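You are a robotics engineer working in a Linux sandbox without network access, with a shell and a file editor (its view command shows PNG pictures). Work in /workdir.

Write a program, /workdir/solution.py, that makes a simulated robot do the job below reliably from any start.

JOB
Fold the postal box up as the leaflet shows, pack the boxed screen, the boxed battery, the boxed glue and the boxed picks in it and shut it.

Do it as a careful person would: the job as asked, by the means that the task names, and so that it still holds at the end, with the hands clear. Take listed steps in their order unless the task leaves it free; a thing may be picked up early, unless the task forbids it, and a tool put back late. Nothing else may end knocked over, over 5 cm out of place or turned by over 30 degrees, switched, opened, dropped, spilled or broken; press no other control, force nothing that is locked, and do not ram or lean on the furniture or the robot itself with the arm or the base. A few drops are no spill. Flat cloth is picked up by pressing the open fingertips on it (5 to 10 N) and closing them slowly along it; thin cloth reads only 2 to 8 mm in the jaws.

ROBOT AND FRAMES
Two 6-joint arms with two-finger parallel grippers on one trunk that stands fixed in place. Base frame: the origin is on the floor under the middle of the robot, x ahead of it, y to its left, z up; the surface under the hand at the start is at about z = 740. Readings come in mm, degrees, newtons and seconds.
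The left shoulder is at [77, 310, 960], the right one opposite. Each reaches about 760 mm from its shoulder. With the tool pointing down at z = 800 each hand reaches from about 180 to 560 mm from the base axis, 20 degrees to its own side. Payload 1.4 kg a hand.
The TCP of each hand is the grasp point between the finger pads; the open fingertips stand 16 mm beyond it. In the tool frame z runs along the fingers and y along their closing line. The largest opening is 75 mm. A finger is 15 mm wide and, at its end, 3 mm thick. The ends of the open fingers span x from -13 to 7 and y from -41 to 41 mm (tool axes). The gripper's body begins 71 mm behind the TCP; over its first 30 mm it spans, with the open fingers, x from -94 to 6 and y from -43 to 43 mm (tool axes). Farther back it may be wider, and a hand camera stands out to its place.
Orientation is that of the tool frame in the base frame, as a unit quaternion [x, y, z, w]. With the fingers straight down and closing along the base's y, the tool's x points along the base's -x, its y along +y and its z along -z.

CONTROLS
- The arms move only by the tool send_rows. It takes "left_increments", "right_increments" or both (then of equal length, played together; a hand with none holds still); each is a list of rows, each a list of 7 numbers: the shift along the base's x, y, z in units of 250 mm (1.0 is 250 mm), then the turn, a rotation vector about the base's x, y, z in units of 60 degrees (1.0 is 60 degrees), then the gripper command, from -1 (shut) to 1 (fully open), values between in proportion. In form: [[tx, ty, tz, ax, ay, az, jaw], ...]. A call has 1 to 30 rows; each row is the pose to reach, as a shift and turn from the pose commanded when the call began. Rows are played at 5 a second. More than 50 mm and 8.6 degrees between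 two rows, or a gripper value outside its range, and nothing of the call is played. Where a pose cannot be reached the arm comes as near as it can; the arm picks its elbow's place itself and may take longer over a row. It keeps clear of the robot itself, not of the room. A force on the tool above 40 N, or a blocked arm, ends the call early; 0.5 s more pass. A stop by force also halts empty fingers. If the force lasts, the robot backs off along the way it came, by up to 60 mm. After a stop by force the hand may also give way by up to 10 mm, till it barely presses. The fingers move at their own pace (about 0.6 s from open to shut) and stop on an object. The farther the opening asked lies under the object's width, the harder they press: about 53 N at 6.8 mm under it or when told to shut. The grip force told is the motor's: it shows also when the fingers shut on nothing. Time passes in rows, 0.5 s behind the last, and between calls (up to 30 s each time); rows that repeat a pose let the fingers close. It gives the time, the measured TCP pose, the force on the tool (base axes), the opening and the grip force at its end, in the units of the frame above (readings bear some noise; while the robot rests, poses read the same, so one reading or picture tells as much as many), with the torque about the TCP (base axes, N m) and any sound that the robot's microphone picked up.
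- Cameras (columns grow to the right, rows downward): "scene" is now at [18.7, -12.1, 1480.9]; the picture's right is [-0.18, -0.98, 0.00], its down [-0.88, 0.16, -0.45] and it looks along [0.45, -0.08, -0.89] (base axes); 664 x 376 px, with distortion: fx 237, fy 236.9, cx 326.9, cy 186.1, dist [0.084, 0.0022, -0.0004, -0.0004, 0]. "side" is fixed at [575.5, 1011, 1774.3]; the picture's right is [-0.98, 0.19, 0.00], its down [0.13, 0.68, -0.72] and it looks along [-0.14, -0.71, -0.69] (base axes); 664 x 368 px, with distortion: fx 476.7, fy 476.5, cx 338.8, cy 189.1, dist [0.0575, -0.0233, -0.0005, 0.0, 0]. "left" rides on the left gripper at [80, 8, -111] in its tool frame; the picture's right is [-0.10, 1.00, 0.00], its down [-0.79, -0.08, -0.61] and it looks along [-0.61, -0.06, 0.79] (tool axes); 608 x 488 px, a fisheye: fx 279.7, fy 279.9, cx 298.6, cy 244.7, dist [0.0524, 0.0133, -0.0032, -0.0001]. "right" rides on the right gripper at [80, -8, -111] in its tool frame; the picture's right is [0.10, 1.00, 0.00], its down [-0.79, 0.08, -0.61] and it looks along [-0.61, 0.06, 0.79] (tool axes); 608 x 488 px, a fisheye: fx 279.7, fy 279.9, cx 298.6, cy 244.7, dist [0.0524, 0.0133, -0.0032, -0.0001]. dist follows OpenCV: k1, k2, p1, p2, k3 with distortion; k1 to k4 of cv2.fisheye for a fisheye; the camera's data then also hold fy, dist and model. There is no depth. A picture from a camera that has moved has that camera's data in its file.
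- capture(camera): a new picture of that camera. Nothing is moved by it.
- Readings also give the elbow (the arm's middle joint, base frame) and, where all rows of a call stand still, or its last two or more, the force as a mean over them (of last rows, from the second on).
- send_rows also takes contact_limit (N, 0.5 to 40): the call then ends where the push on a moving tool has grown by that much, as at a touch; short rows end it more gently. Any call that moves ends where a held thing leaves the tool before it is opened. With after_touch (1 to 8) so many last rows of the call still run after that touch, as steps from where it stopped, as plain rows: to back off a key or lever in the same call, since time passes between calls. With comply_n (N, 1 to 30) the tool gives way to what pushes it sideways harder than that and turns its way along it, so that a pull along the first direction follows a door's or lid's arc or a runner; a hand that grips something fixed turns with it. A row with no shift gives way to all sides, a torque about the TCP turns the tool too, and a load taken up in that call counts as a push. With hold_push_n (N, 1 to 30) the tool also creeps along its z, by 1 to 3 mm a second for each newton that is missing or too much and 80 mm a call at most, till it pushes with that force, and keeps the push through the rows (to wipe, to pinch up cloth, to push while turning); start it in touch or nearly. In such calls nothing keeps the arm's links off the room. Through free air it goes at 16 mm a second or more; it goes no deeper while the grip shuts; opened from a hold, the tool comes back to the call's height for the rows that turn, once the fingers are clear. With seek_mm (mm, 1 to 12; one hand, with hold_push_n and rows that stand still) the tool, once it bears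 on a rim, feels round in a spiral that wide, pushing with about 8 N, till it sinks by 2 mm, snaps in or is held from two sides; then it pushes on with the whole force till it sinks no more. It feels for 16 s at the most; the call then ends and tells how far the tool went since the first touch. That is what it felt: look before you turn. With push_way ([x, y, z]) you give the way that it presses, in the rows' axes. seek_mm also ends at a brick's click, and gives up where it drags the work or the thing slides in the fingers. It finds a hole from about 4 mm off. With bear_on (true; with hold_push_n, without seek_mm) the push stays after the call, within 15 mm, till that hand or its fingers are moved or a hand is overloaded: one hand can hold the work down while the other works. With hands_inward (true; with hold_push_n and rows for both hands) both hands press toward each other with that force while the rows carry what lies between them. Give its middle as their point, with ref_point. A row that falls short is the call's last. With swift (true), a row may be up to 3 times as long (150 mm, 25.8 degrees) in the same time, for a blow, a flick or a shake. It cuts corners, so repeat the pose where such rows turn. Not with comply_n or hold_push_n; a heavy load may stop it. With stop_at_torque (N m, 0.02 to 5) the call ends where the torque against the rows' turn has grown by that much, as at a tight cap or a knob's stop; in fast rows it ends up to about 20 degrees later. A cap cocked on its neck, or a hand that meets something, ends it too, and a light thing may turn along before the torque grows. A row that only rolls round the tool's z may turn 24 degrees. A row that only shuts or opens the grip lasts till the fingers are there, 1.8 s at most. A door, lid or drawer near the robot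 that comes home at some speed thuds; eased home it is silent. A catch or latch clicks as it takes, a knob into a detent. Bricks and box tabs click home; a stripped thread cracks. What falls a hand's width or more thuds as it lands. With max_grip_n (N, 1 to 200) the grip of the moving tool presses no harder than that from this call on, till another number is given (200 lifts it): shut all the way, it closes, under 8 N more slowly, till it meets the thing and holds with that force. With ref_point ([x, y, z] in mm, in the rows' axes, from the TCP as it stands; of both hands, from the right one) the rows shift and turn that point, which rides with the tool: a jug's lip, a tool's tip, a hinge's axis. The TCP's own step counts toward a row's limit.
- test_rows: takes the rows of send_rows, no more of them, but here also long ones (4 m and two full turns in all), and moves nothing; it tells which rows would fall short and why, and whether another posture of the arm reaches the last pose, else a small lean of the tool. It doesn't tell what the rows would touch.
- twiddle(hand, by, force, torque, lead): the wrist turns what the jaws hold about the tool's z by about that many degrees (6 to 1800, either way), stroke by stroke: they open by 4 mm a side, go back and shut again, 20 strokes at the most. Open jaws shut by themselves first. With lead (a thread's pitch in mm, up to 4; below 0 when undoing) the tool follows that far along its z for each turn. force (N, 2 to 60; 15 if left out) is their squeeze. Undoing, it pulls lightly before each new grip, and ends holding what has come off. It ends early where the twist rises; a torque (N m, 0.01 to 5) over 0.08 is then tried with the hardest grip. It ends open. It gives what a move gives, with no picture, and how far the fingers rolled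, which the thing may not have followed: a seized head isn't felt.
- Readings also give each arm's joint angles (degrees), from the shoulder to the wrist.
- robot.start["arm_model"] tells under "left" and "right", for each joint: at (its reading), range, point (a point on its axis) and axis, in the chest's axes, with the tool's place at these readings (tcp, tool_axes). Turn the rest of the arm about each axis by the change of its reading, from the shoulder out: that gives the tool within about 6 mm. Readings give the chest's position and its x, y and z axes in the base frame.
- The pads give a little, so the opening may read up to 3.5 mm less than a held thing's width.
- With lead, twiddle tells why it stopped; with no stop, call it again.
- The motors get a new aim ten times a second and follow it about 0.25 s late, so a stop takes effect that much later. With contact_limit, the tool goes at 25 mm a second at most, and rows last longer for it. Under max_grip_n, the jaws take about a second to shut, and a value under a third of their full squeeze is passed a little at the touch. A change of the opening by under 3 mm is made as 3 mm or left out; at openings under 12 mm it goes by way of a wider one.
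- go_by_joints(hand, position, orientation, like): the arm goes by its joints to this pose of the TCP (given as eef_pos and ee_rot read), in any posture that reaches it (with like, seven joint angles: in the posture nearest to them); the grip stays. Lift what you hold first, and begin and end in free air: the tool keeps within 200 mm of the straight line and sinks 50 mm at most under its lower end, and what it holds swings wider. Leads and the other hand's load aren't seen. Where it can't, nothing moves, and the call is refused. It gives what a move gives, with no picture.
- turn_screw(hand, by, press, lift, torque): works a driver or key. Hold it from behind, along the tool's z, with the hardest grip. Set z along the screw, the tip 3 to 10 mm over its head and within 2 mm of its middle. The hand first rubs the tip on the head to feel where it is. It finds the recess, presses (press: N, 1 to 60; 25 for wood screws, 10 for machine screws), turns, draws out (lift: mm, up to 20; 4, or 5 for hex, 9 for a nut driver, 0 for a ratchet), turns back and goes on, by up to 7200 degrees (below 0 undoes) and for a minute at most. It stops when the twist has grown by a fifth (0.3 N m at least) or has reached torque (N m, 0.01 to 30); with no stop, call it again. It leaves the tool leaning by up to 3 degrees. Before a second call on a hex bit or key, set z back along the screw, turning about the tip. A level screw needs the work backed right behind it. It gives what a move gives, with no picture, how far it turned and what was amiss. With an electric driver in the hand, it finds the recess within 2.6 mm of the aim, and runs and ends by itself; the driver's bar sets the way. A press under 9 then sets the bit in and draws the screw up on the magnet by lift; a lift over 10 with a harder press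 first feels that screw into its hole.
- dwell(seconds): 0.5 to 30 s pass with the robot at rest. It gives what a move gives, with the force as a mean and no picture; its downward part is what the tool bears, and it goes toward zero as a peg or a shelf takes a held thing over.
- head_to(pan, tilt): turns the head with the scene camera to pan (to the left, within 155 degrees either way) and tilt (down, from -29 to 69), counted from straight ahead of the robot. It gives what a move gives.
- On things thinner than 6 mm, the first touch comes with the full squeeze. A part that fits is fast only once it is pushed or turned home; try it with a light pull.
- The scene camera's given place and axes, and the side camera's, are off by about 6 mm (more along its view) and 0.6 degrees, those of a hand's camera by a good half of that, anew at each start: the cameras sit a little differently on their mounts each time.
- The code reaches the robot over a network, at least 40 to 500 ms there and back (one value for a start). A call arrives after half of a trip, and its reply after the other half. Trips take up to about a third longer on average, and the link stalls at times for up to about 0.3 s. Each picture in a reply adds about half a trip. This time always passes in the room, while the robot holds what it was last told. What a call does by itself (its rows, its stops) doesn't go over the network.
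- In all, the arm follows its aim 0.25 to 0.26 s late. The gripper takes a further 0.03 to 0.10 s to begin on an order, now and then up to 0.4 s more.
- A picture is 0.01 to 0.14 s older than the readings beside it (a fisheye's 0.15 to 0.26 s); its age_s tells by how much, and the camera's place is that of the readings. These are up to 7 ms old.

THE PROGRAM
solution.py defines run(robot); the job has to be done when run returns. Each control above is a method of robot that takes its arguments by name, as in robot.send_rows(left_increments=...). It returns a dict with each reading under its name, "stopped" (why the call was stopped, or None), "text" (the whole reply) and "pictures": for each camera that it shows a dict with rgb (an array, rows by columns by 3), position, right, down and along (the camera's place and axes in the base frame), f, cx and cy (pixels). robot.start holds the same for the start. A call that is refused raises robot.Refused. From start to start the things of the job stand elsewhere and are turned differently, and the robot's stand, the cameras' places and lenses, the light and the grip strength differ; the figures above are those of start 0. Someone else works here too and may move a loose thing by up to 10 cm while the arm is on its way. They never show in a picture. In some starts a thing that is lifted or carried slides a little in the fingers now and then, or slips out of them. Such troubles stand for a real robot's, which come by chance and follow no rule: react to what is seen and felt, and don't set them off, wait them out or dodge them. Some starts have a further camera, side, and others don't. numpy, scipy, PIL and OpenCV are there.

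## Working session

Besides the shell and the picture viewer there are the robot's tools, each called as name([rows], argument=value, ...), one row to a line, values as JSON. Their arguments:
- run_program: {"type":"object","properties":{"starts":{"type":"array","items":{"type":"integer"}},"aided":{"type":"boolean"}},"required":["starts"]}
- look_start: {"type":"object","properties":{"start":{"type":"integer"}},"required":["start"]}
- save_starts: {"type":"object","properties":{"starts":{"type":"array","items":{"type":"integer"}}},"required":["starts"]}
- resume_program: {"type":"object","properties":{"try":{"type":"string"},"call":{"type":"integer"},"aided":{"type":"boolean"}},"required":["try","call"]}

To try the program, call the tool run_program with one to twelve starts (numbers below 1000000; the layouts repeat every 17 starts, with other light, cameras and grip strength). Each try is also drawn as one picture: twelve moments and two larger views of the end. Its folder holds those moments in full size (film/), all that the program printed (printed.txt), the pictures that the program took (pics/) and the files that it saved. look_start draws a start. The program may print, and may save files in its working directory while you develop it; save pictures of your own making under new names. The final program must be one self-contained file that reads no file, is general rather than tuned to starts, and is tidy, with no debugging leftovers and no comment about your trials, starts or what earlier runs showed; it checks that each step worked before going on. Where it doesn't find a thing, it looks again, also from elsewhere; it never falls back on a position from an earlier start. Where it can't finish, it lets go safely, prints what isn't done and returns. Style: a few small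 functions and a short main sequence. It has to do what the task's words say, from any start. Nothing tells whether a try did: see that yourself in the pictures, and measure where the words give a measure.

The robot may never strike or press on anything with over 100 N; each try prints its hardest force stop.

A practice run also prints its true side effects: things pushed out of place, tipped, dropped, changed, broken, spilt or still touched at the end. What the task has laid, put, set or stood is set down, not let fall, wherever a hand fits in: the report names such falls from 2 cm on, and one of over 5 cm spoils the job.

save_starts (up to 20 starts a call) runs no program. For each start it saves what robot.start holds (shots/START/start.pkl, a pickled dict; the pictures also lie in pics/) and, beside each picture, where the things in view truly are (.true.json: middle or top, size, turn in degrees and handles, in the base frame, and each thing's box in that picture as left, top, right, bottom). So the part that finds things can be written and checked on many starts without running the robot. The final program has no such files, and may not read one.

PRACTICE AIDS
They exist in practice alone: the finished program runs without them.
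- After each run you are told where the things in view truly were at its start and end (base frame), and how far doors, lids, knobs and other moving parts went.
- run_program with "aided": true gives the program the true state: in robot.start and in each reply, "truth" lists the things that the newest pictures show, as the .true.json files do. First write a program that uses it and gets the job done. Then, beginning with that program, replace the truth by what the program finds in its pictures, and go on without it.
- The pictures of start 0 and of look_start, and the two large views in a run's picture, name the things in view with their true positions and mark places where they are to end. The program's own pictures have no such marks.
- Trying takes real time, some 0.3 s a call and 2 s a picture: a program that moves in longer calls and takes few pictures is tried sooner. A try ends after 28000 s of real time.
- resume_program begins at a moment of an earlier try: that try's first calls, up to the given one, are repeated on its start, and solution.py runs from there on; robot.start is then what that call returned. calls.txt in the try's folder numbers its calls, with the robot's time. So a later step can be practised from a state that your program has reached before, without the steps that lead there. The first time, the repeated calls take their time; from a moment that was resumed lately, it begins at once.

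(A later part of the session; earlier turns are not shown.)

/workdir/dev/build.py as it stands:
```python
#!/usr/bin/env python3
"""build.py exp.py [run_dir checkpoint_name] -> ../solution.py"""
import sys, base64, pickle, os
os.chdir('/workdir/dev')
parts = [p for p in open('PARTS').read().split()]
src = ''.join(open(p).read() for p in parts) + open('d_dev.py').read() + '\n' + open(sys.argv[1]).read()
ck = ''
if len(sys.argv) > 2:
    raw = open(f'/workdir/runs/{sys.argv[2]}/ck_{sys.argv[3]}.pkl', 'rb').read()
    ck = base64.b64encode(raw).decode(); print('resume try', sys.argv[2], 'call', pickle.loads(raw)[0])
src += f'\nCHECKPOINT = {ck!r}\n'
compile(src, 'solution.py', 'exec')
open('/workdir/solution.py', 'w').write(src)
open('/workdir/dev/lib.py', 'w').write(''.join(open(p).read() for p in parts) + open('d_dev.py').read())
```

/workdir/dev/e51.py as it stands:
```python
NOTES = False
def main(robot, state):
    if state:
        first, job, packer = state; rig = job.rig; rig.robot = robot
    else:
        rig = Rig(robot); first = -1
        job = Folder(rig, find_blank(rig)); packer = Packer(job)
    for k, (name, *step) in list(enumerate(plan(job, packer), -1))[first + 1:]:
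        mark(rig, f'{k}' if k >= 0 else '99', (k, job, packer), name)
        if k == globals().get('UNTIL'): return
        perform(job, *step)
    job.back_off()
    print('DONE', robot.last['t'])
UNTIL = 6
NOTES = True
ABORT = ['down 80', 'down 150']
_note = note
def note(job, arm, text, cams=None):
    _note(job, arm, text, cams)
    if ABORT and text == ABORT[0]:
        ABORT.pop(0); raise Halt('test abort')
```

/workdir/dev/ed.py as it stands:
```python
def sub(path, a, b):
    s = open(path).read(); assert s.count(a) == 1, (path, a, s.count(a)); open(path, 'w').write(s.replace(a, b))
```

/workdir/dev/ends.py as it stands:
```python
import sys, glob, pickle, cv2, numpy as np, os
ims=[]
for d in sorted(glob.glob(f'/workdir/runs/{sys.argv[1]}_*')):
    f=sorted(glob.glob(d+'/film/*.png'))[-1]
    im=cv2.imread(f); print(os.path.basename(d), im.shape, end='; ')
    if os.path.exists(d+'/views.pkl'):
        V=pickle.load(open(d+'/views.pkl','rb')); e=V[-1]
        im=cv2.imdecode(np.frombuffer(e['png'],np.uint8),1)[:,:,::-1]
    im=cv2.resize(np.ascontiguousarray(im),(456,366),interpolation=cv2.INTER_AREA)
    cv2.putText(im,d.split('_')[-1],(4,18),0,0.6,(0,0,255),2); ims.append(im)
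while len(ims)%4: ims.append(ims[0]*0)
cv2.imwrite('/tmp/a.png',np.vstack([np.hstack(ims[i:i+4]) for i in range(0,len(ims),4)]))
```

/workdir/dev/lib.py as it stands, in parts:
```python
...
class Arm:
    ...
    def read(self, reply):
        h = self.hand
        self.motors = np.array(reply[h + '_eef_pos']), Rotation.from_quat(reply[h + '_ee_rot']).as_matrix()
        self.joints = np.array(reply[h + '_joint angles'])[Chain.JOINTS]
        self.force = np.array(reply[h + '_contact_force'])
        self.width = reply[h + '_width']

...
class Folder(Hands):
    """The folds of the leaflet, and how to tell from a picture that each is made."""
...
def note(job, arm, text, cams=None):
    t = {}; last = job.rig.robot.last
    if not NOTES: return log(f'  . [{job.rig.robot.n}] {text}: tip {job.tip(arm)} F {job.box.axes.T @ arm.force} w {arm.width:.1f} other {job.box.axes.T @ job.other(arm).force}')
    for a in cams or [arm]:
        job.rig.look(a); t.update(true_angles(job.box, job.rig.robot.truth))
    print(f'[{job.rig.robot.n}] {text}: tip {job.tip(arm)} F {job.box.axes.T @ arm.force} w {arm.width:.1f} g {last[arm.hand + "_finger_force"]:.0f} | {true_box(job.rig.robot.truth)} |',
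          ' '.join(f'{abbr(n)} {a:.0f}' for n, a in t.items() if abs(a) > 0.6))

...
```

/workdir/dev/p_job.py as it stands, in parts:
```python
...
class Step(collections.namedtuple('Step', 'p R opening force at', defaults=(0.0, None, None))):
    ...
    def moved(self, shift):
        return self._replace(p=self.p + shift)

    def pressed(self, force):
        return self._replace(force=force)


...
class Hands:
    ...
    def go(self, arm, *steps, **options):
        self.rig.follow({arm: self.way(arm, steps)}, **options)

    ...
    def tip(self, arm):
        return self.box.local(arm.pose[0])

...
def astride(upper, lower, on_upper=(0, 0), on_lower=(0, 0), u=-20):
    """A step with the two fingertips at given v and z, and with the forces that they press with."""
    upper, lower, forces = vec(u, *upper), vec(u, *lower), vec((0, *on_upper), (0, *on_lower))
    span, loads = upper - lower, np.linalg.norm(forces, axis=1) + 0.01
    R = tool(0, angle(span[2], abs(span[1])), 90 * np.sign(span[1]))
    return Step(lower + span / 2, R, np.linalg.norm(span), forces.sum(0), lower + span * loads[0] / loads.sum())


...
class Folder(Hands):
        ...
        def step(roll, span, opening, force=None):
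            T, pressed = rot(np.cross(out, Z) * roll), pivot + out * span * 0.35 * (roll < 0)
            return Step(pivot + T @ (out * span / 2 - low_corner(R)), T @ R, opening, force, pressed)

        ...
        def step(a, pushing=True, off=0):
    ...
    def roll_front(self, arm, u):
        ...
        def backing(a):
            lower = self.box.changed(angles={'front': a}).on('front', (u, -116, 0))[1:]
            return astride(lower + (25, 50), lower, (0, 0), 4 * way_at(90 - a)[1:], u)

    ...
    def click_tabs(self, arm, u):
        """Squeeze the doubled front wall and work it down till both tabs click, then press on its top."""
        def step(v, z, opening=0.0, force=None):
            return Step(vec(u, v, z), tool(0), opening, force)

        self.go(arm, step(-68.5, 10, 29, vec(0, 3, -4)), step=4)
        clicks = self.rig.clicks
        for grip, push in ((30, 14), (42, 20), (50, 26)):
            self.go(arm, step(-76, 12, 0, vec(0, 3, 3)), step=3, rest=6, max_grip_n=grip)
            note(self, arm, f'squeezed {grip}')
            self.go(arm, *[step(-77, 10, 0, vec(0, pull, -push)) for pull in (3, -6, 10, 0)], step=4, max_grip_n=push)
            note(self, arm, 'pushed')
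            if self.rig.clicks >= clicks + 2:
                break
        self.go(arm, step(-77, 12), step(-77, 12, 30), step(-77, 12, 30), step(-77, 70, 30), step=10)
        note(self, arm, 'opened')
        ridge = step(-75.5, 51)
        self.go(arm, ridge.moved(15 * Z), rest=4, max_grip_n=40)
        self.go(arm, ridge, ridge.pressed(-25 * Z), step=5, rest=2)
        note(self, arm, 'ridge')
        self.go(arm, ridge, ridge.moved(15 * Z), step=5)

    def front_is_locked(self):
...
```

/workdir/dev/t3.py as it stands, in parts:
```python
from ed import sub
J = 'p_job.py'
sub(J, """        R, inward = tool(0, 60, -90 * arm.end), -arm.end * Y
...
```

```bash
cd /workdir/dev && for s in 95 98; do grep -a -A16 "== 5 " ../runs/094_start$s/log.txt | cut -c1-200; tail -5 ../runs/094_start$s/log.txt | cut -c1-200; done; grep -a -h "ridge" ../runs/0{79,82,84,86,94}_start*/log.txt | sed -E 's/.*tip \[ *([-0-9.]+) +([-0-9.]+) +([-0-9.]+) *\].*/\2,\3/' | sort | tr '\n' ' '
```

```text
[244] == 5 lock the front wall
[246] look l [388.6  26.1] -0.1 q0.87 | 390,29,742 180 t0 | front 51/40 top 0/9 inner 0/14 NS 96/88
  . [251] raised: tip [-16.3 -90.9  57.6] F [ 1.5 -3.   0. ] w 45.1
  . [252] down 80: tip [-15.8 -76.5  37.4] F [0.1 1.1 8.5] w 42.3
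  . [253] down 120: tip [-15.2 -74.5  27.5] F [-0.7  1.   5.1] w 31.8
   [254] stopped: stopped in row 8 (left hand): the held thing left the tool; the commanded pose is now the measured one
  . [255] down 150: tip [-16.6 -71.7  25.6] F [-1.1 -3.9  3.8] w 22.4
  . [257] squeezed 30: tip [-16.6 -77.6  12.1] F [-1.  -6.4 -3.3] w 8.8
   [258] heard click, click
  . [259] pushed: tip [-16.5 -80.1   7.4] F [ 0.9  0.7 17.2] w 9.1
  . [260] opened: tip [-15.6 -75.8  67.4] F [ 0.4  0.1 -1.1] w 30.1
  . [262] ridge: tip [ -6.2 -73.   33.8] F [-0.8  1.3  3.1] w 0.0
[270] look l [390.5  25.8] -0.2 q0.93 | 391,27,742 180 t0 | front 87/90 top 94/80 inner 85/99
[270] == 6 raise the back wall
[272] look l [390.3  27.1] -0.2 q0.92 | 391,27,742 180 t0 | top 94/80 inner 85/99 back 0 lid 0/0
[275] look r [390.8  28.4] -0.3 q0.81 | 391,27,742 180 t0 | top 94/80 inner 85/99 flap 0/0
  . [277] landed: tip [ -3.6 305.3  -1.3] F [-0.3 -0.8 27.4] w 54.9
  . [519] rear: tip [-19.7  46.8  48.1] F [-1.7  4.2  4.6] w 74.9
hidden? [np.float64(7.3), inf, inf, inf]
[526] look l [393.9  28.3] -0.3 q0.91 | 391,25,741 180 t0 | back 82 lid 94/95 flap 85/85
[527] look l [393.9  28.3] -0.3 q0.94 | 391,25,741 180 t0 | 
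DONE 1376.0
[224] == 5 lock the front wall
[226] look r [388.2 -27.1] 0.3 q0.89 | 387,-34,742 0 t0 | front 45/41 top 5/8 inner 6/13
  . [231] raised: tip [-15.8 -92.4  57.2] F [-0.3 -2.   0.5] w 44.9
  . [232] down 80: tip [-15.7 -79.   36.1] F [-0.5  0.3  7.7] w 41.9
  . [233] down 120: tip [-15.7 -75.7  26.7] F [0.9 1.6 5.2] w 31.9
   [234] stopped: stopped in row 7 (right hand): the held thing left the tool; the commanded pose is now the measured one
  . [235] down 150: tip [-16.3 -73.8  24.6] F [-2.6 -3.9  3.1] w 21.8
  . [237] squeezed 30: tip [-15.7 -79.4  12.4] F [-0.6 -5.1 -3.8] w 8.8
   [238] heard click, click
  . [239] pushed: tip [-16.2 -81.9   7.5] F [ 0.8 -0.7 16.5] w 9.0
  . [240] opened: tip [-13.8 -78.4  67.5] F [ 0.3  0.3 -1. ] w 30.2
  . [242] ridge: tip [ -6.7 -74.4  33. ] F [-0.3  1.1  1.8] w 0.0
[250] look r [390.5 -28.3] 0.3 q0.89 | 388,-33,742 0 t0 | front 87/90 top 94/80 inner 85/100
[250] == 6 raise the back wall
[252] look r [391.  -30.2] 0.4 q0.97 | 388,-33,742 0 t0 | top 94/80 inner 85/100 back 0 lid 0/0
[255] look l [389.3 -30. ] 0.3 q0.93 | 388,-33,742 0 t0 | top 94/80 inner 85/100 flap 0/0
  . [257] landed: tip [ -2.3 303.8   0.1] F [-1.6  0.6 28.4] w 54.5
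  . [489] rear: tip [-19.9  42.7  49. ] F [-1.1  4.   5.7] w 75.0
hidden? [np.float64(7.7), inf, inf, inf]
[496] look r [391.6 -31.2] -0.0 q0.85 | 387,-33,741 0 t0 | back 84 lid 94/95 flap 85/85
[497] look r [391.5 -31.2] -0.0 q0.87 | 387,-33,741 0 t0 | 
DONE 1346.3
-73.,33.8 -74.4,33. -75.5,46.3 -75.6,45.9 -75.6,46. -75.7,45.2 -75.8,44.4 -75.9,44.8 -75.9,45.7 -75.9,46. -76.,44.6 -76.,45.2 -76.,46.6 -76.2,46.2 -76.3,44.9 -76.3,45.4 -76.4,45. -76.5,45.6 -76.5,45.8 -76.5,45.8 -76.5,45.8 -76.5,46.1 -76.6,45.9 -76.6,46.5 -76.7,46. -76.8,44.8 -76.8,45.3 -76.9,45.5 -77.,45.9 -77.,46.2 -77.1,45.2 -77.1,45.7 -77.3,44.2 -77.3,44.7 -77.3,45.4 -77.3,45.6 -77.3,46.2 -77.4,45. -77.4,45.8 -77.4,45.9 -77.5,45.3 -77.6,45.9 -77.6,46.2 -77.7,46.1 -77.7,46.2 -77.8,44.5 -77.8,45.4 -77.9,45.2 -77.9,46. -77.9,46.4 -78.,45. -78.,45.5 -78.,45.9 -78.1,45.9 -78.3,46.5 -78.4,44.7 -78.5,45.6 -78.7,46. 
```

```bash
cd /workdir/runs && for d in {079,082,084,086,094}_start*; do a=$(grep -a "squeezed" $d/log.txt | tail -1 | sed -E 's/.*tip \[ *([-0-9.]+) +([-0-9.]+) .*/\2/'); b=$(grep -a -A1 "ridge" $d/log.txt | tail -1 | sed -E 's/.*top [0-9]+\/([0-9]+).*/\1/'); echo "$a:$b"; done | sort | tr '\n' ' '
cd /workdir/dev && cat > p1.py <<'E'
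from ed import sub
sub('p_job.py', '''astride(lower + (25, 50), lower,''', '''astride(lower + (26, 70), lower,''')
sub('p_job.py', '''            note(self, arm, f'squeezed {grip}')
''', '''            note(self, arm, f'squeezed {grip}')
            middle = self.tip(arm)[1]
''')
sub('p_job.py', '''        ridge = step(-75.5, 51)
        self.go(arm, ridge.moved(15 * Z), rest=4, max_grip_n=40)
        self.go(arm, ridge, ridge.pressed(-25 * Z), step=5, rest=2)
        note(self, arm, 'ridge')
        self.go(arm, ridge, ridge.moved(15 * Z), step=5)
''', '''        for ridge in (step(middle - 1, 51), step(middle - 3.5, 51)):
            self.go(arm, ridge.moved(15 * Z), rest=4, max_grip_n=40)
            self.go(arm, ridge, ridge.pressed(-25 * Z), step=5, rest=2)
            note(self, arm, 'ridge')
            on_top = self.tip(arm)[2] > 41
            self.go(arm, ridge, ridge.moved(15 * Z), step=5)
            if on_top:
                return
''')
E
./py p1.py; cat dry.py
```

```text
-71.2:85 -73.6:  . [251] off: tip [-15.9 -74.4  64.1] F [ 2.3  0.  -1.5] w 0.4 -73.7:95 -73.9:95 -74.1:  . [209] off: tip [-14.2 -75.2  63.9] F [ 1.7  0.8 -1.4] w 0.0 -74.6:  . [238] off: tip [-15.4 -74.   63.1] F [ 0.4  0.2 -0.7] w 0.3 -74.6:  . [245] off: tip [-15.4 -74.9  64.9] F [ 1.1 -0.4 -0.1] w 0.3 -74.7:95 -74.9:95 -75.1:95 -75.2:95 -75.3:  . [222] off: tip [-14.8 -75.6  63.5] F [-0.3 -0.8 -0.6] w 0.0 -75.3:  . [234] off: tip [-14.8 -75.1  64.8] F [-0.3 -0.7 -0.6] w 0.0 -75.3:95 -75.4:  . [258] off: tip [-15.5 -75.4  63.5] F [ 0.4 -0.1 -1.6] w 0.0 -75.6:  . [232] off: tip [-15.6 -75.7  64. ] F [ 0.3 -0.5 -1.2] w 0.4 -75.6:  . [242] off: tip [-16.3 -75.5  64.9] F [ 1.1  0.7 -0.5] w 0.0 -75.6:94 -75.6:95 -75.6:95 -75.8:  . [290] off: tip [-15.6 -75.2  66.1] F [ 0.4 -0.5 -1.7] w 0.0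 -75.8:95 -75.8:95 -75.8:95 -75.9:95 -75.:95 -76.2:95 -76.3:  . [246] off: tip [-15.4 -75.9  62.3] F [ 1.  -0.2 -0.9] w 0.0 -76.3:  . [246] off: tip [-15.6 -74.8  63.4] F [ 0.3 -0.6 -1. ] w 0.0 -76.3:95 -76.3:95 -76.4:  . [257] off: tip [-14.7 -73.8  63.1] F [-0.2  0.2 -1.6] w 0.0 -76.4:94 -76.4:95 -76.5:  . [218] off: tip [-15.1 -74.2  65.6] F [ 1.5  0.  -1.8] w 0.0 -76.5:94 -76.5:94 -76.6:  . [237] off: tip [-15.3 -76.4  64.4] F [-0.3  0.2  0. ] w 0.0 -76.7:94 -76.8:95 -76.8:95 -76.9:95 -76.:  . [232] off: tip [-15.3 -74.6  64.2] F [ 0.3 -0.5 -0.5] w 0.0 -76.:95 -77.1:  . [224] off: tip [-14.8 -74.6  63. ] F [ 0.9 -0.9 -0.2] w 0.4 -77.1:  . [305] off: tip [-15.6 -77.1  65.5] F [-0.3 -0.2 -0.5] w 0.0 -77.1:95 -77.2:  . [266] off: tip [-15.  -74.9  63.3] F [ 0.3  0.2 -0.9] w 0.0 -77.2:95 -77.3:  . [229] off: tip [-14.3 -74.4  64.5] F [ 0.3 -0.5  0.3] w 0.3 -77.3:95 -77.4:  . [219] off: tip [-15.2 -75.9  63.9] F [-0.2 -1.8 -0.7] w 0.0 -77.6:80 -77.8:  . [214] off: tip [-15.1 -75.7  63.7] F [ 0.7 -0.7 -1.1] w 0.0 -77.:  . [243] off: tip [-15.4 -74.8  63.5] F [-1.  -0.5 -0.4] w 0.0 -77.:88 -78.1:  . [232] off: tip [-15.3 -76.3  63.5] F [ 0.4  0.3 -0.2] w 0.0 -79.4:80 : : """Kinematic dry run: the arms follow their rows exactly; nothing is seen."""
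from off import *
import lib, sys, os
from scipy.spatial import cKDTree
from t6 import truth
lib.NOTES = False
lib.Rig.play = lib._play
lib.log = lambda *a: None
class Fake:
    Refused = RuntimeError
    def __init__(self, s):
        self.start = pickle.load(open(f'/workdir/shots/{s}/start.pkl', 'rb')); self.n = 0; self.t = 0
        self.chains = {h: Chain(self.start, h) for h in HANDS}
        self.state = {h: [np.array(self.start[h + '_eef_pos']), Rotation.from_quat(self.start[h + '_ee_rot']).as_matrix(), 75.] for h in HANDS}
        self.rec = []; self.stage = ''; self.width = None; self.truth = None
    def reply(self):
        r = {'stopped': None, 't': self.t, 'heard': 'click click'}
        for h, (p, R, w) in self.state.items():
            q = self.chains[h].inverse(p, R)
            r.update({h + '_eef_pos': p, h + '_ee_rot': Rotation.from_matrix(R).as_quat(), h + '_joint angles': np.insert(q, 2, 0), h + '_contact_force': np.zeros(3), h + '_width': w, h + '_finger_force': 0})
        self.last = r; self.n += 1; self.t += 0.9
        return r
    def send_rows(self, **kw):
        base = {h: list(s) for h, s in self.state.items()}
        rows = {h: kw[h + '_increments'] for h in HANDS if h + '_increments' in kw}
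        n = len(next(iter(rows.values()))); assert n <= 30
        for k in range(n):
            for h in rows:
                r = np.array(rows[h][k]); p, R = base[h][0] + r[:3] * 250, rot(r[3:6] * 60) @ base[h][1]
                d, a = np.linalg.norm(p - self.state[h][0]), np.linalg.norm(rotvec(R @ self.state[h][1].T))
                assert d <= 50 and a <= 8.6, (self.stage, d, a)
                w = (r[6] + 1) * 37.5
                if w < 1 and base[h][2] > 1 and kw.get('max_grip_n') in (14, 10): w = self.width or base[h][2] - 6
                if w < 1 and kw.get('max_grip_n') == 15: w = 2.5
                self.state[h] = [p, R, w]
            self.t += 0.2
            self.rec.append((self.stage, tuple(rows), {h: tuple(s) for h, s in self.state.items()}, sys._getframe(1)))
            self.rec[-1] = self.rec[-1][:3] + (where(),)
        return self.reply()
    def go_by_joints(self, **kw): return self.reply()
    def head_to(self, **kw): return self.reply()
    def dwell(self, seconds): self.t += seconds; return self.reply()
def where():
    f = sys._getframe(2); names = []
    while f:
        if f.f_code.co_name not in ('play', 'move', 'follow', 'go', 'travel', 'together', '<lambda>', '<module>', 'attempt'): names.append(f'{f.f_code.co_name}:{f.f_lineno}')
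        f = f.f_back
    return names[0]
def audit(robot, rig, box, leaflet=590, every=2):
    out = {}
    for stage, moving, st, src in robot.rec[::every]:
        o = out.setdefault(stage, dict(joint=(99, ''), q3=(999, ''), hands=(999, ''), plat=(999, ''), leaf=(999, ''), low=[]))
        cl = {}
        for a in rig.arms:
            p, R, w = st[a.hand]; cl[a.hand], m = arm_cloud(a, p, R, w)
            if a.hand in moving:
                c = cl[a.hand]; q = a.chain.inverse(p, R)
                tp, tR = a.true_pose((p, R), q); tc = hand_cloud(w) @ tR.T + tp
                d = np.maximum(c - [150, 999, 855], [0, -999, 770] - c).clip(0)
                inside = (tc[:, 1] > -220) & (tc[:, 1] < 350)
                leaf = ((leaflet + (tc[:, 2] - TABLE) * np.tan(np.radians(27)) - tc[:, 0]) * cos(27))[inside].min(initial=999)
                for k, v in (('joint', m), ('q3', q[2]), ('plat', np.linalg.norm(d, axis=1).min()), ('leaf', leaf)): o[k] = min(o[k], (round(float(v)), src))
                o['low'] += list(box.local(tc[tc[:, 2] < TABLE + 24]))
        o['hands'] = min(o['hands'], (round(cKDTree(cl['left']).query(cl['right'])[0].min()), src))
    return out
def show(out):
    for stage, o in out.items():
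        low = np.array(o.pop('low')).reshape(-1, 3)
        print(f'{stage:8}', ' '.join(f'{k} {v[0]}' + (f'({v[1]})' if v[0] < dict(joint=6, q3=42, hands=40, plat=25, leaf=25)[k] else '') for k, v in o.items()),
              '| low', *( [low.min(0)[:2].round(), low.max(0)[:2].round()] if len(low) else []))
lib.Folder.see = lambda self, arm, *c, **k: True
lib.ajar = lambda view, box: box.changed(angles=dict(back=90, lid=55))
lib.Rig.look = lambda self, arm=None: None
def setup(s, errs=None):
    robot = Fake(s); rig = Rig(robot)
    if errs is not None: rig.left.errors, rig.right.errors = errs
    rig.move({arm: [parked(arm)] for arm in rig.arms})
    return robot, rig
def one(s, k=0, verbose=True, dx=0):
    T = truth(s); robot, rig = setup(s); rng = np.random.default_rng(k * 17 + s)
    if k:
        for a in rig.arms: a.errors = Arm.PRIOR + Arm.SPREAD * rng.normal(size=21) * 0.9
    b = T['postal box']; job = Folder(rig, vec(*b['centre'][:2], b['yaw'])); rig.table_edge = 297 if s in (9, 10, 15, 16) else (230, 236, 242, 244, 247, 254, 256, 270)[(s + k) % 8] if os.environ.get('FAR') else 200; packer = Packer(job); ev = []
    dx = float(os.environ.get("DX", 0)) + (rng.uniform(-7, 9) if k else 0); lib.HOME = 388 + dx; rig.table_edge += dx; lib.Packer.centre.__defaults__ = (lib.HOME,)
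    packer.spots = {i: vec(*T['boxed ' + i.name]['centre'][:2], TABLE, T['boxed ' + i.name]['yaw'] + 90) for i in ITEMS}
    packer.scan = lambda w: None; packer.sight = lambda arm, item: 0
    lib.find_item = lambda *a: (9, None); lib.report_item = lambda *a: None
    pick, dn = packer.pick, packer.draw_near
    def pick2(arm, item, goal):
        robot.width = item.size[1] - 1; r = pick(arm, item, goal); robot.width = None; ev.append(f'{item.name[:3]}>{goal[0]:.0f},{goal[1]:.0f}'); return r
    def dn2(arm, item): dn(arm, item); ev.append(f'DRAW {item.name[:3]} {packer.spots[item][:2].round()}')
    packer.pick, packer.draw_near = pick2, dn2
    for name, done, act, prepare in plan(job, packer):
        robot.stage = name
        try:
            if not (done() or prepare() and done()): act()
            assert done()
        except (Halt, StopIteration, AssertionError) as e: ev.append(('FAIL', name, str(e)[-40:], [f'{f.name}:{f.lineno}' for f in traceback.extract_tb(e.__traceback__)[1:5]]))
    text = [' '.join(map(str, (s, job.box.side, robot.n, round(robot.t), *ev)))] if verbose else [f'{s} {k} {e}' for e in ev if e[0] == 'FAIL']
    for st, o in audit(robot, rig, job.box).items():
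        bad = [f'{n} {v}' for n, v in o.items() if n != 'low' and v[0] < dict(joint=2, q3=33 if verbose else 28, hands=35 if verbose else 22, plat=15 if verbose else 3, leaf=-999)[n]]
        if bad: text.append(f'      {s} {k} {st} ' + ' '.join(bad))
    return text
if __name__ == '__main__':
    from multiprocessing import Pool
    with Pool(2) as p:
        for k in map(int, sys.argv[1:]):
            for text in p.starmap(one, [(s, k, k == 0) for s in range(17)]):
                for t in text: print(t)
```

```bash
cd /workdir/dev && sed -i 's/packer.sight = lambda arm, item: 0/packer.sight = lambda *a, **k: 0/' dry.py && python3 - <<'E'
s=open('/workdir/dev/dry.py').read()
s=s.replace("def setup(s, errs=None):","""if os.environ.get('CREASED'):
    _lf = lib.Folder.lock_front
    def lf(self): self.box.angles.update(front=35, top=45, inner=45); _lf(self)
    lib.Folder.lock_front = lf
def setup(s, errs=None):""")
open('/workdir/dev/dry.py','w').write(s)
E
python3 build.py e51.py 094_start86 5; CREASED=1 timeout 550 python3 dry.py 0 1 2>&1 | grep -a -E "lock|Error|FAIL" | cut -c1-200 | head -30
```

```text
resume try 094_start86 call 223
```

resume_program(try="094_start86", call=223, aided=true)

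```text
start 86: the program ran to its end; ended at 858 s after 70 calls; force stops 0; side effects: none; picture: runs/098_start86/film.png
truly, at the start (base frame, mm): postal box middle [433.0, 34.0, 741.0], turned 155.0 degrees; boxed screen middle [429.0, 342.0, 749.0], turned -173.0 degrees; postal box inside top [433.0, 32.0, 743.0], turned 155.0 degrees; boxed battery middle [588.0, 369.0, 749.0], turned -173.0 degrees; boxed glue middle [526.0, -457.0, 750.0], turned 7.0 degrees; boxed picks middle [300.0, -359.0, 748.0], turned -13.0 degrees; postal box right side middle [319.0, 87.0, 741.0], turned to 0.0 degrees (shut 90.0, open 0.0); postal box right front ear middle [365.0, 184.0, 741.0], turned to -0.0 degrees (shut 90.0, open 0.0); postal box right lid wing middle [240.0, -107.0, 741.0], turned to 0.0 degrees (shut 90.0, open 0.0); postal box right back ear middle [275.0, -9.0, 741.0], turned to 0.0 degrees (shut 90.0, open 0.0); postal box lid middle [346.0, -153.0, 741.0], turned to 0.0 degrees (shut 90.0, open 0.0); postal box front wall middle [478.0, 130.0, 741.0], turned to -0.0 degrees (shut 90.0, open 0.0); postal box wall top middle [490.0, 155.0, 741.0], turned to -0.0 degrees (shut 90.0, open 0.0); postal box back wall middle [389.0, -62.0, 741.0], turned to -0.0 degrees (shut 90.0, open 0.0); postal box inner wall middle [501.0, 179.0, 741.0], turned to 0.0 degrees (shut 90.0, open 0.0); postal box lid flap middle [306.0, -240.0, 741.0], turned to 0.0 degrees (shut 90.0, open 0.0)
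truly, at the end (base frame, mm): postal box middle [381.0, 18.0, 742.0], turned 180.0 degrees; boxed screen middle [365.0, 357.0, 749.0], turned -91.0 degrees; postal box inside top [381.0, 16.0, 743.0], turned 180.0 degrees; boxed battery middle [588.0, 369.0, 749.0], turned -173.0 degrees; boxed glue middle [526.0, -457.0, 750.0], turned 7.0 degrees; boxed picks middle [325.0, -439.0, 748.0], turned 89.0 degrees; postal box wall top middle [382.0, 97.0, 790.0], turned to 89.4 degrees (shut 90.0, open 0.0); postal box lid flap middle [379.0, -284.0, 742.0], turned to 0.0 degrees (shut 90.0, open 0.0); postal box inner wall middle [382.0, 93.0, 766.0], turned to 89.8 degrees (shut 90.0, open 0.0); postal box front wall middle [382.0, 100.0, 766.0], turned to 89.4 degrees (shut 90.0, open 0.0); postal box right front ear middle [310.0, 97.0, 765.0], turned to 89.6 degrees (shut 90.0, open 0.0); postal box lid middle [380.0, -188.0, 742.0], turned to -0.0 degrees (shut 90.0, open 0.0); postal box left front ear middle [454.0, 96.0, 765.0], turned to 89.6 degrees (shut 90.0, open 0.0); postal box right side middle [280.0, 19.0, 766.0], turned to 91.0 degrees (shut 90.0, open 0.0); postal box left side middle [482.0, 17.0, 766.0], turned to 91.6 degrees (shut 90.0, open 0.0); postal box left lid wing middle [495.0, -192.0, 742.0], turned to 0.0 degrees (shut 90.0, open 0.0)
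truly, parts that move: postal box right side turns from 90 (shut) to 0 (open) degrees: 0 at the start, 0 to 91.6 on the way, 91 at the end; postal box right front ear turns from 90 (shut) to 0 (open) degrees: -0 at the start, -0 to 93.3 on the way, 89.6 at the end; postal box right lid wing turns from 90 (shut) to 0 (open) degrees: 0 at the start, 0 to 0.1 on the way, 0.1 at the end; postal box right back ear turns from 90 (shut) to 0 (open) degrees: 0 at the start, 0 to 86.4 on the way, 86.3 at the end; postal box lid turns from 90 (shut) to 0 (open) degrees: 0 at the start, 0 to 0 on the way, -0 at the end; postal box front wall turns from 90 (shut) to 0 (open) degrees: -0 at the start, -0 to 90.5 on the way, 89.4 at the end; postal box wall top turns from 90 (shut) to 0 (open) degrees: -0 at the start, -0 to 97 on the way, 89.4 at the end; postal box back wall turns from 90 (shut) to 0 (open) degrees: -0 at the start, -0 to 0.3 on the way, 0 at the end
```

```bash
cd /workdir/dev && cat ../runs/098_start86/log.txt | cut -c1-200; CREASED=1 timeout 550 python3 dry.py 0 2>&1 | cut -c1-160 | head -8
```

```text
[223] == 5 lock the front wall
[225] look l [385.9  32.2] 0.0 q0.80 | 384,30,742 180 t0 | front 42/40 top 7/6 inner 7/16
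[231] raised: tip [-16.2 -89.8  59.2] F [ 2.3 -1.3 -0.7] w 45.5 g 0 | 384,31,741 180 t0 | top 8 inner 18 front 90 NBE 86 NFE 90 NS 89 FFE 90 FBE 86 FS 89
[233] down 80: tip [-15.4 -76.6  38.4] F [ 1.  -0.1  7.1] w 42.3 g 3 | 384,31,741 180 t0 | top 57 front 89 inner 36 NFE 90 NBE 86 NS 89 FFE 90 FBE 86 FS 89
HALT test abort ['lock_front:1268', 'roll_front:1228', 'note:1906']
[240] look S [384.7  22.9] -0.2 q0.52 | 382,19,742 180 t0 | front 42/50 top 7/28 inner 7/17
[242] look l [384.3  20.7] 0.2 q0.97 | 382,19,742 180 t0 | front 33/50 top 35/28 inner 35/17
[248] raised: tip [-15.5 -69.1  69.5] F [ 0.6 -6.5 -1.3] w 74.8 g 1 | 382,19,741 180 t0 | top 28 inner 17 front 90 NBE 86 NFE 90 NS 89 FFE 90 FBE 86 FS 88
[250] down 120: tip [-15.5 -72.3  27.5] F [-0.9 -0.7 -0.3] w 28.1 g 9 | 382,19,741 180 t0 | top 90 front 88 inner 49 NFE 89 NBE 86 FFE 89 NS 89 FBE 86 FS 89
[252] down 150: tip [-15.2 -70.4  25. ] F [-1.1 -7.   0.2] w 22.9 g 7 | 382,19,741 180 t0 | top 97 front 89 inner 53 NFE 90 NBE 86 FFE 90 NS 90 FBE 86 FS 90
HALT test abort ['lock_front:1268', 'roll_front:1228', 'note:1906']
[259] look S [381.6  21.8] 0.5 q0.55 | 381,18,742 180 t0 | front 33/51 top 35/54 inner 35/27
[261] look l [383.1  20.2] 0.1 q0.90 | 381,18,742 180 t0 | front 50/51 top 41/54 inner 41/27
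[267] raised: tip [-16.1 -68.9  71.5] F [ 0.9 -5.3 -1.8] w 75.1 g 0 | 381,18,741 180 t0 | top 53 inner 27 front 90 NBE 86 NFE 90 NS 90 FFE 90 FBE 86 FS 90
[269] down 120: tip [-16.2 -70.3  31.5] F [-2.4 -3.7  4.9] w 42.3 g 15 | 381,18,741 180 t0 | inner 60 top 62 front 75 NFE 93 NBE 86 NS 91 FFE 93 FBE 86 FS 91
[271] down 150: tip [-15.4 -69.3  26.3] F [ 2.  -5.3  2. ] w 24.4 g 7 | 381,18,741 180 t0 | top 87 inner 64 front 89 NFE 90 NBE 86 NS 92 FFE 90 FBE 86 FS 92
[274] squeezed 30: tip [-15.1 -76.8  12. ] F [ 0.4 -4.1 -6.7] w 8.7 g 35 | 381,18,742 180 t0 | front 90 inner 110 top 70 NFE 90 NBE 86 NS 91 FFE 90 FBE 86 FS 92
[277] pushed: tip [-15.6 -79.4   8.7] F [-0.2 -0.9 17.5] w 8.7 g 35 | 381,18,741 180 t0 | front 90 inner 107 top 73 NFE 90 NBE 86 NS 91 FFE 90 FBE 86 FS 92
[279] squeezed 42: tip [-15.2 -76.6  12.1] F [-0.5 -6.3 -6.4] w 8.7 g 39 | 381,18,742 180 t0 | front 90 inner 107 top 73 NFE 90 NBE 86 NS 91 FFE 90 FBE 86 FS 92
   [281] heard click, click
[282] pushed: tip [-15.7 -79.5   6.6] F [-0.7 -0.8 22. ] w 9.0 g 23 | 381,18,741 180 t0 | front 90 inner 101 top 80 NFE 90 NBE 86 NS 91 FFE 90 FBE 86 FS 92
[284] opened: tip [-15.3 -77.8  68.5] F [-0.5  1.1 -0.5] w 29.9 g 0 | 381,18,741 180 t0 | top 79 inner 100 front 90 NBE 86 NFE 90 NS 91 FFE 90 FBE 86 FS 92
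[287] ridge: tip [-17.8 -79.6  47. ] F [ 0.9  0.6 29.9] w 0.9 g 2 | 381,18,741 180 t0 | top 89 inner 90 front 90 NBE 86 NFE 90 NS 91 FFE 90 FBE 86 FS 92
[293] look l [383.2  20.6] -0.0 q0.99 | 381,18,742 180 t0 | front 87/89 top 94/89 inner 85/90
[293] == 6 raise the back wall
0 1 322 1014 scr>406,-10 bat>434,55 glu>320,31 pic>362,58
1 1 346 1073 pic>331,-435 scr>366,360 scr>406,-10 DRAW bat [548. 351.] bat>434,55 glu>320,31 pic>362,58
2 1 338 1046 pic>331,-435 glu>350,-510 scr>406,-10 bat>434,55 glu>320,31 pic>362,58
3 1 339 1048 pic>331,-435 bat>341,360 scr>406,-10 bat>434,55 glu>320,31 pic>362,58
4 -1 339 1057 glu>350,-345 pic>331,-420 scr>406,10 bat>434,-55 glu>320,-31 pic>362,-58
5 1 338 1055 pic>331,-435 scr>406,-10 DRAW bat [539. 402.] bat>434,55 glu>320,31 pic>362,58
6 -1 337 1052 scr>366,450 scr>406,10 DRAW bat [539. 402.] bat>434,-55 glu>320,-31 pic>362,-58
7 -1 339 1054 scr>366,450 glu>350,-345 scr>406,10 bat>434,-55 glu>320,-31 pic>362,-58
```

```bash
cd /workdir/dev && sed -i 's/for ridge in (step(middle - 1, 51), step(middle - 3.5, 51)):/for ridge in (step(middle - 0.5, 51), step(middle - 3, 51)):/' p_job.py && mkdir -p old/c18 && cp p_*.py old/c18/ && python3 final.py && wc /workdir/solution.py && grep -n -E "log\(|note\(|report|truth|open\(|print\(" /workdir/solution.py; md5sum /workdir/solution.py; ./py ends.py 094
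```

```text
1688 lines, longest 120
 1688 10636 81899 /workdir/solution.py
707:    tint = np.log(top[..., 2] / top[..., 0]) - np.log(wood[2] / wood[0])
815:    logs = np.log(cv2.GaussianBlur(view.rgb.astype(np.float32), (0, 0), 1.0) + 1)
1679:        print(f'Stopped: {trouble}. Not done: folding, packing and shutting the box.')
1687:        print(f'Stopped: {trouble}. Not done:', '; '.join(name for name, *_ in steps))
de8309d36c174a54d469e3a2132d96be  /workdir/solution.py
094_start80 (400, 640, 3); 094_start85 (400, 640, 3); 094_start86 (400, 640, 3); 094_start87 (400, 640, 3); 094_start88 (400, 640, 3); 094_start89 (400, 640, 3); 094_start92 (400, 640, 3); 094_start93 (400, 640, 3); 094_start94 (400, 640, 3); 094_start95 (400, 640, 3); 094_start97 (400, 640, 3); 094_start98 (400, 640, 3); 
```

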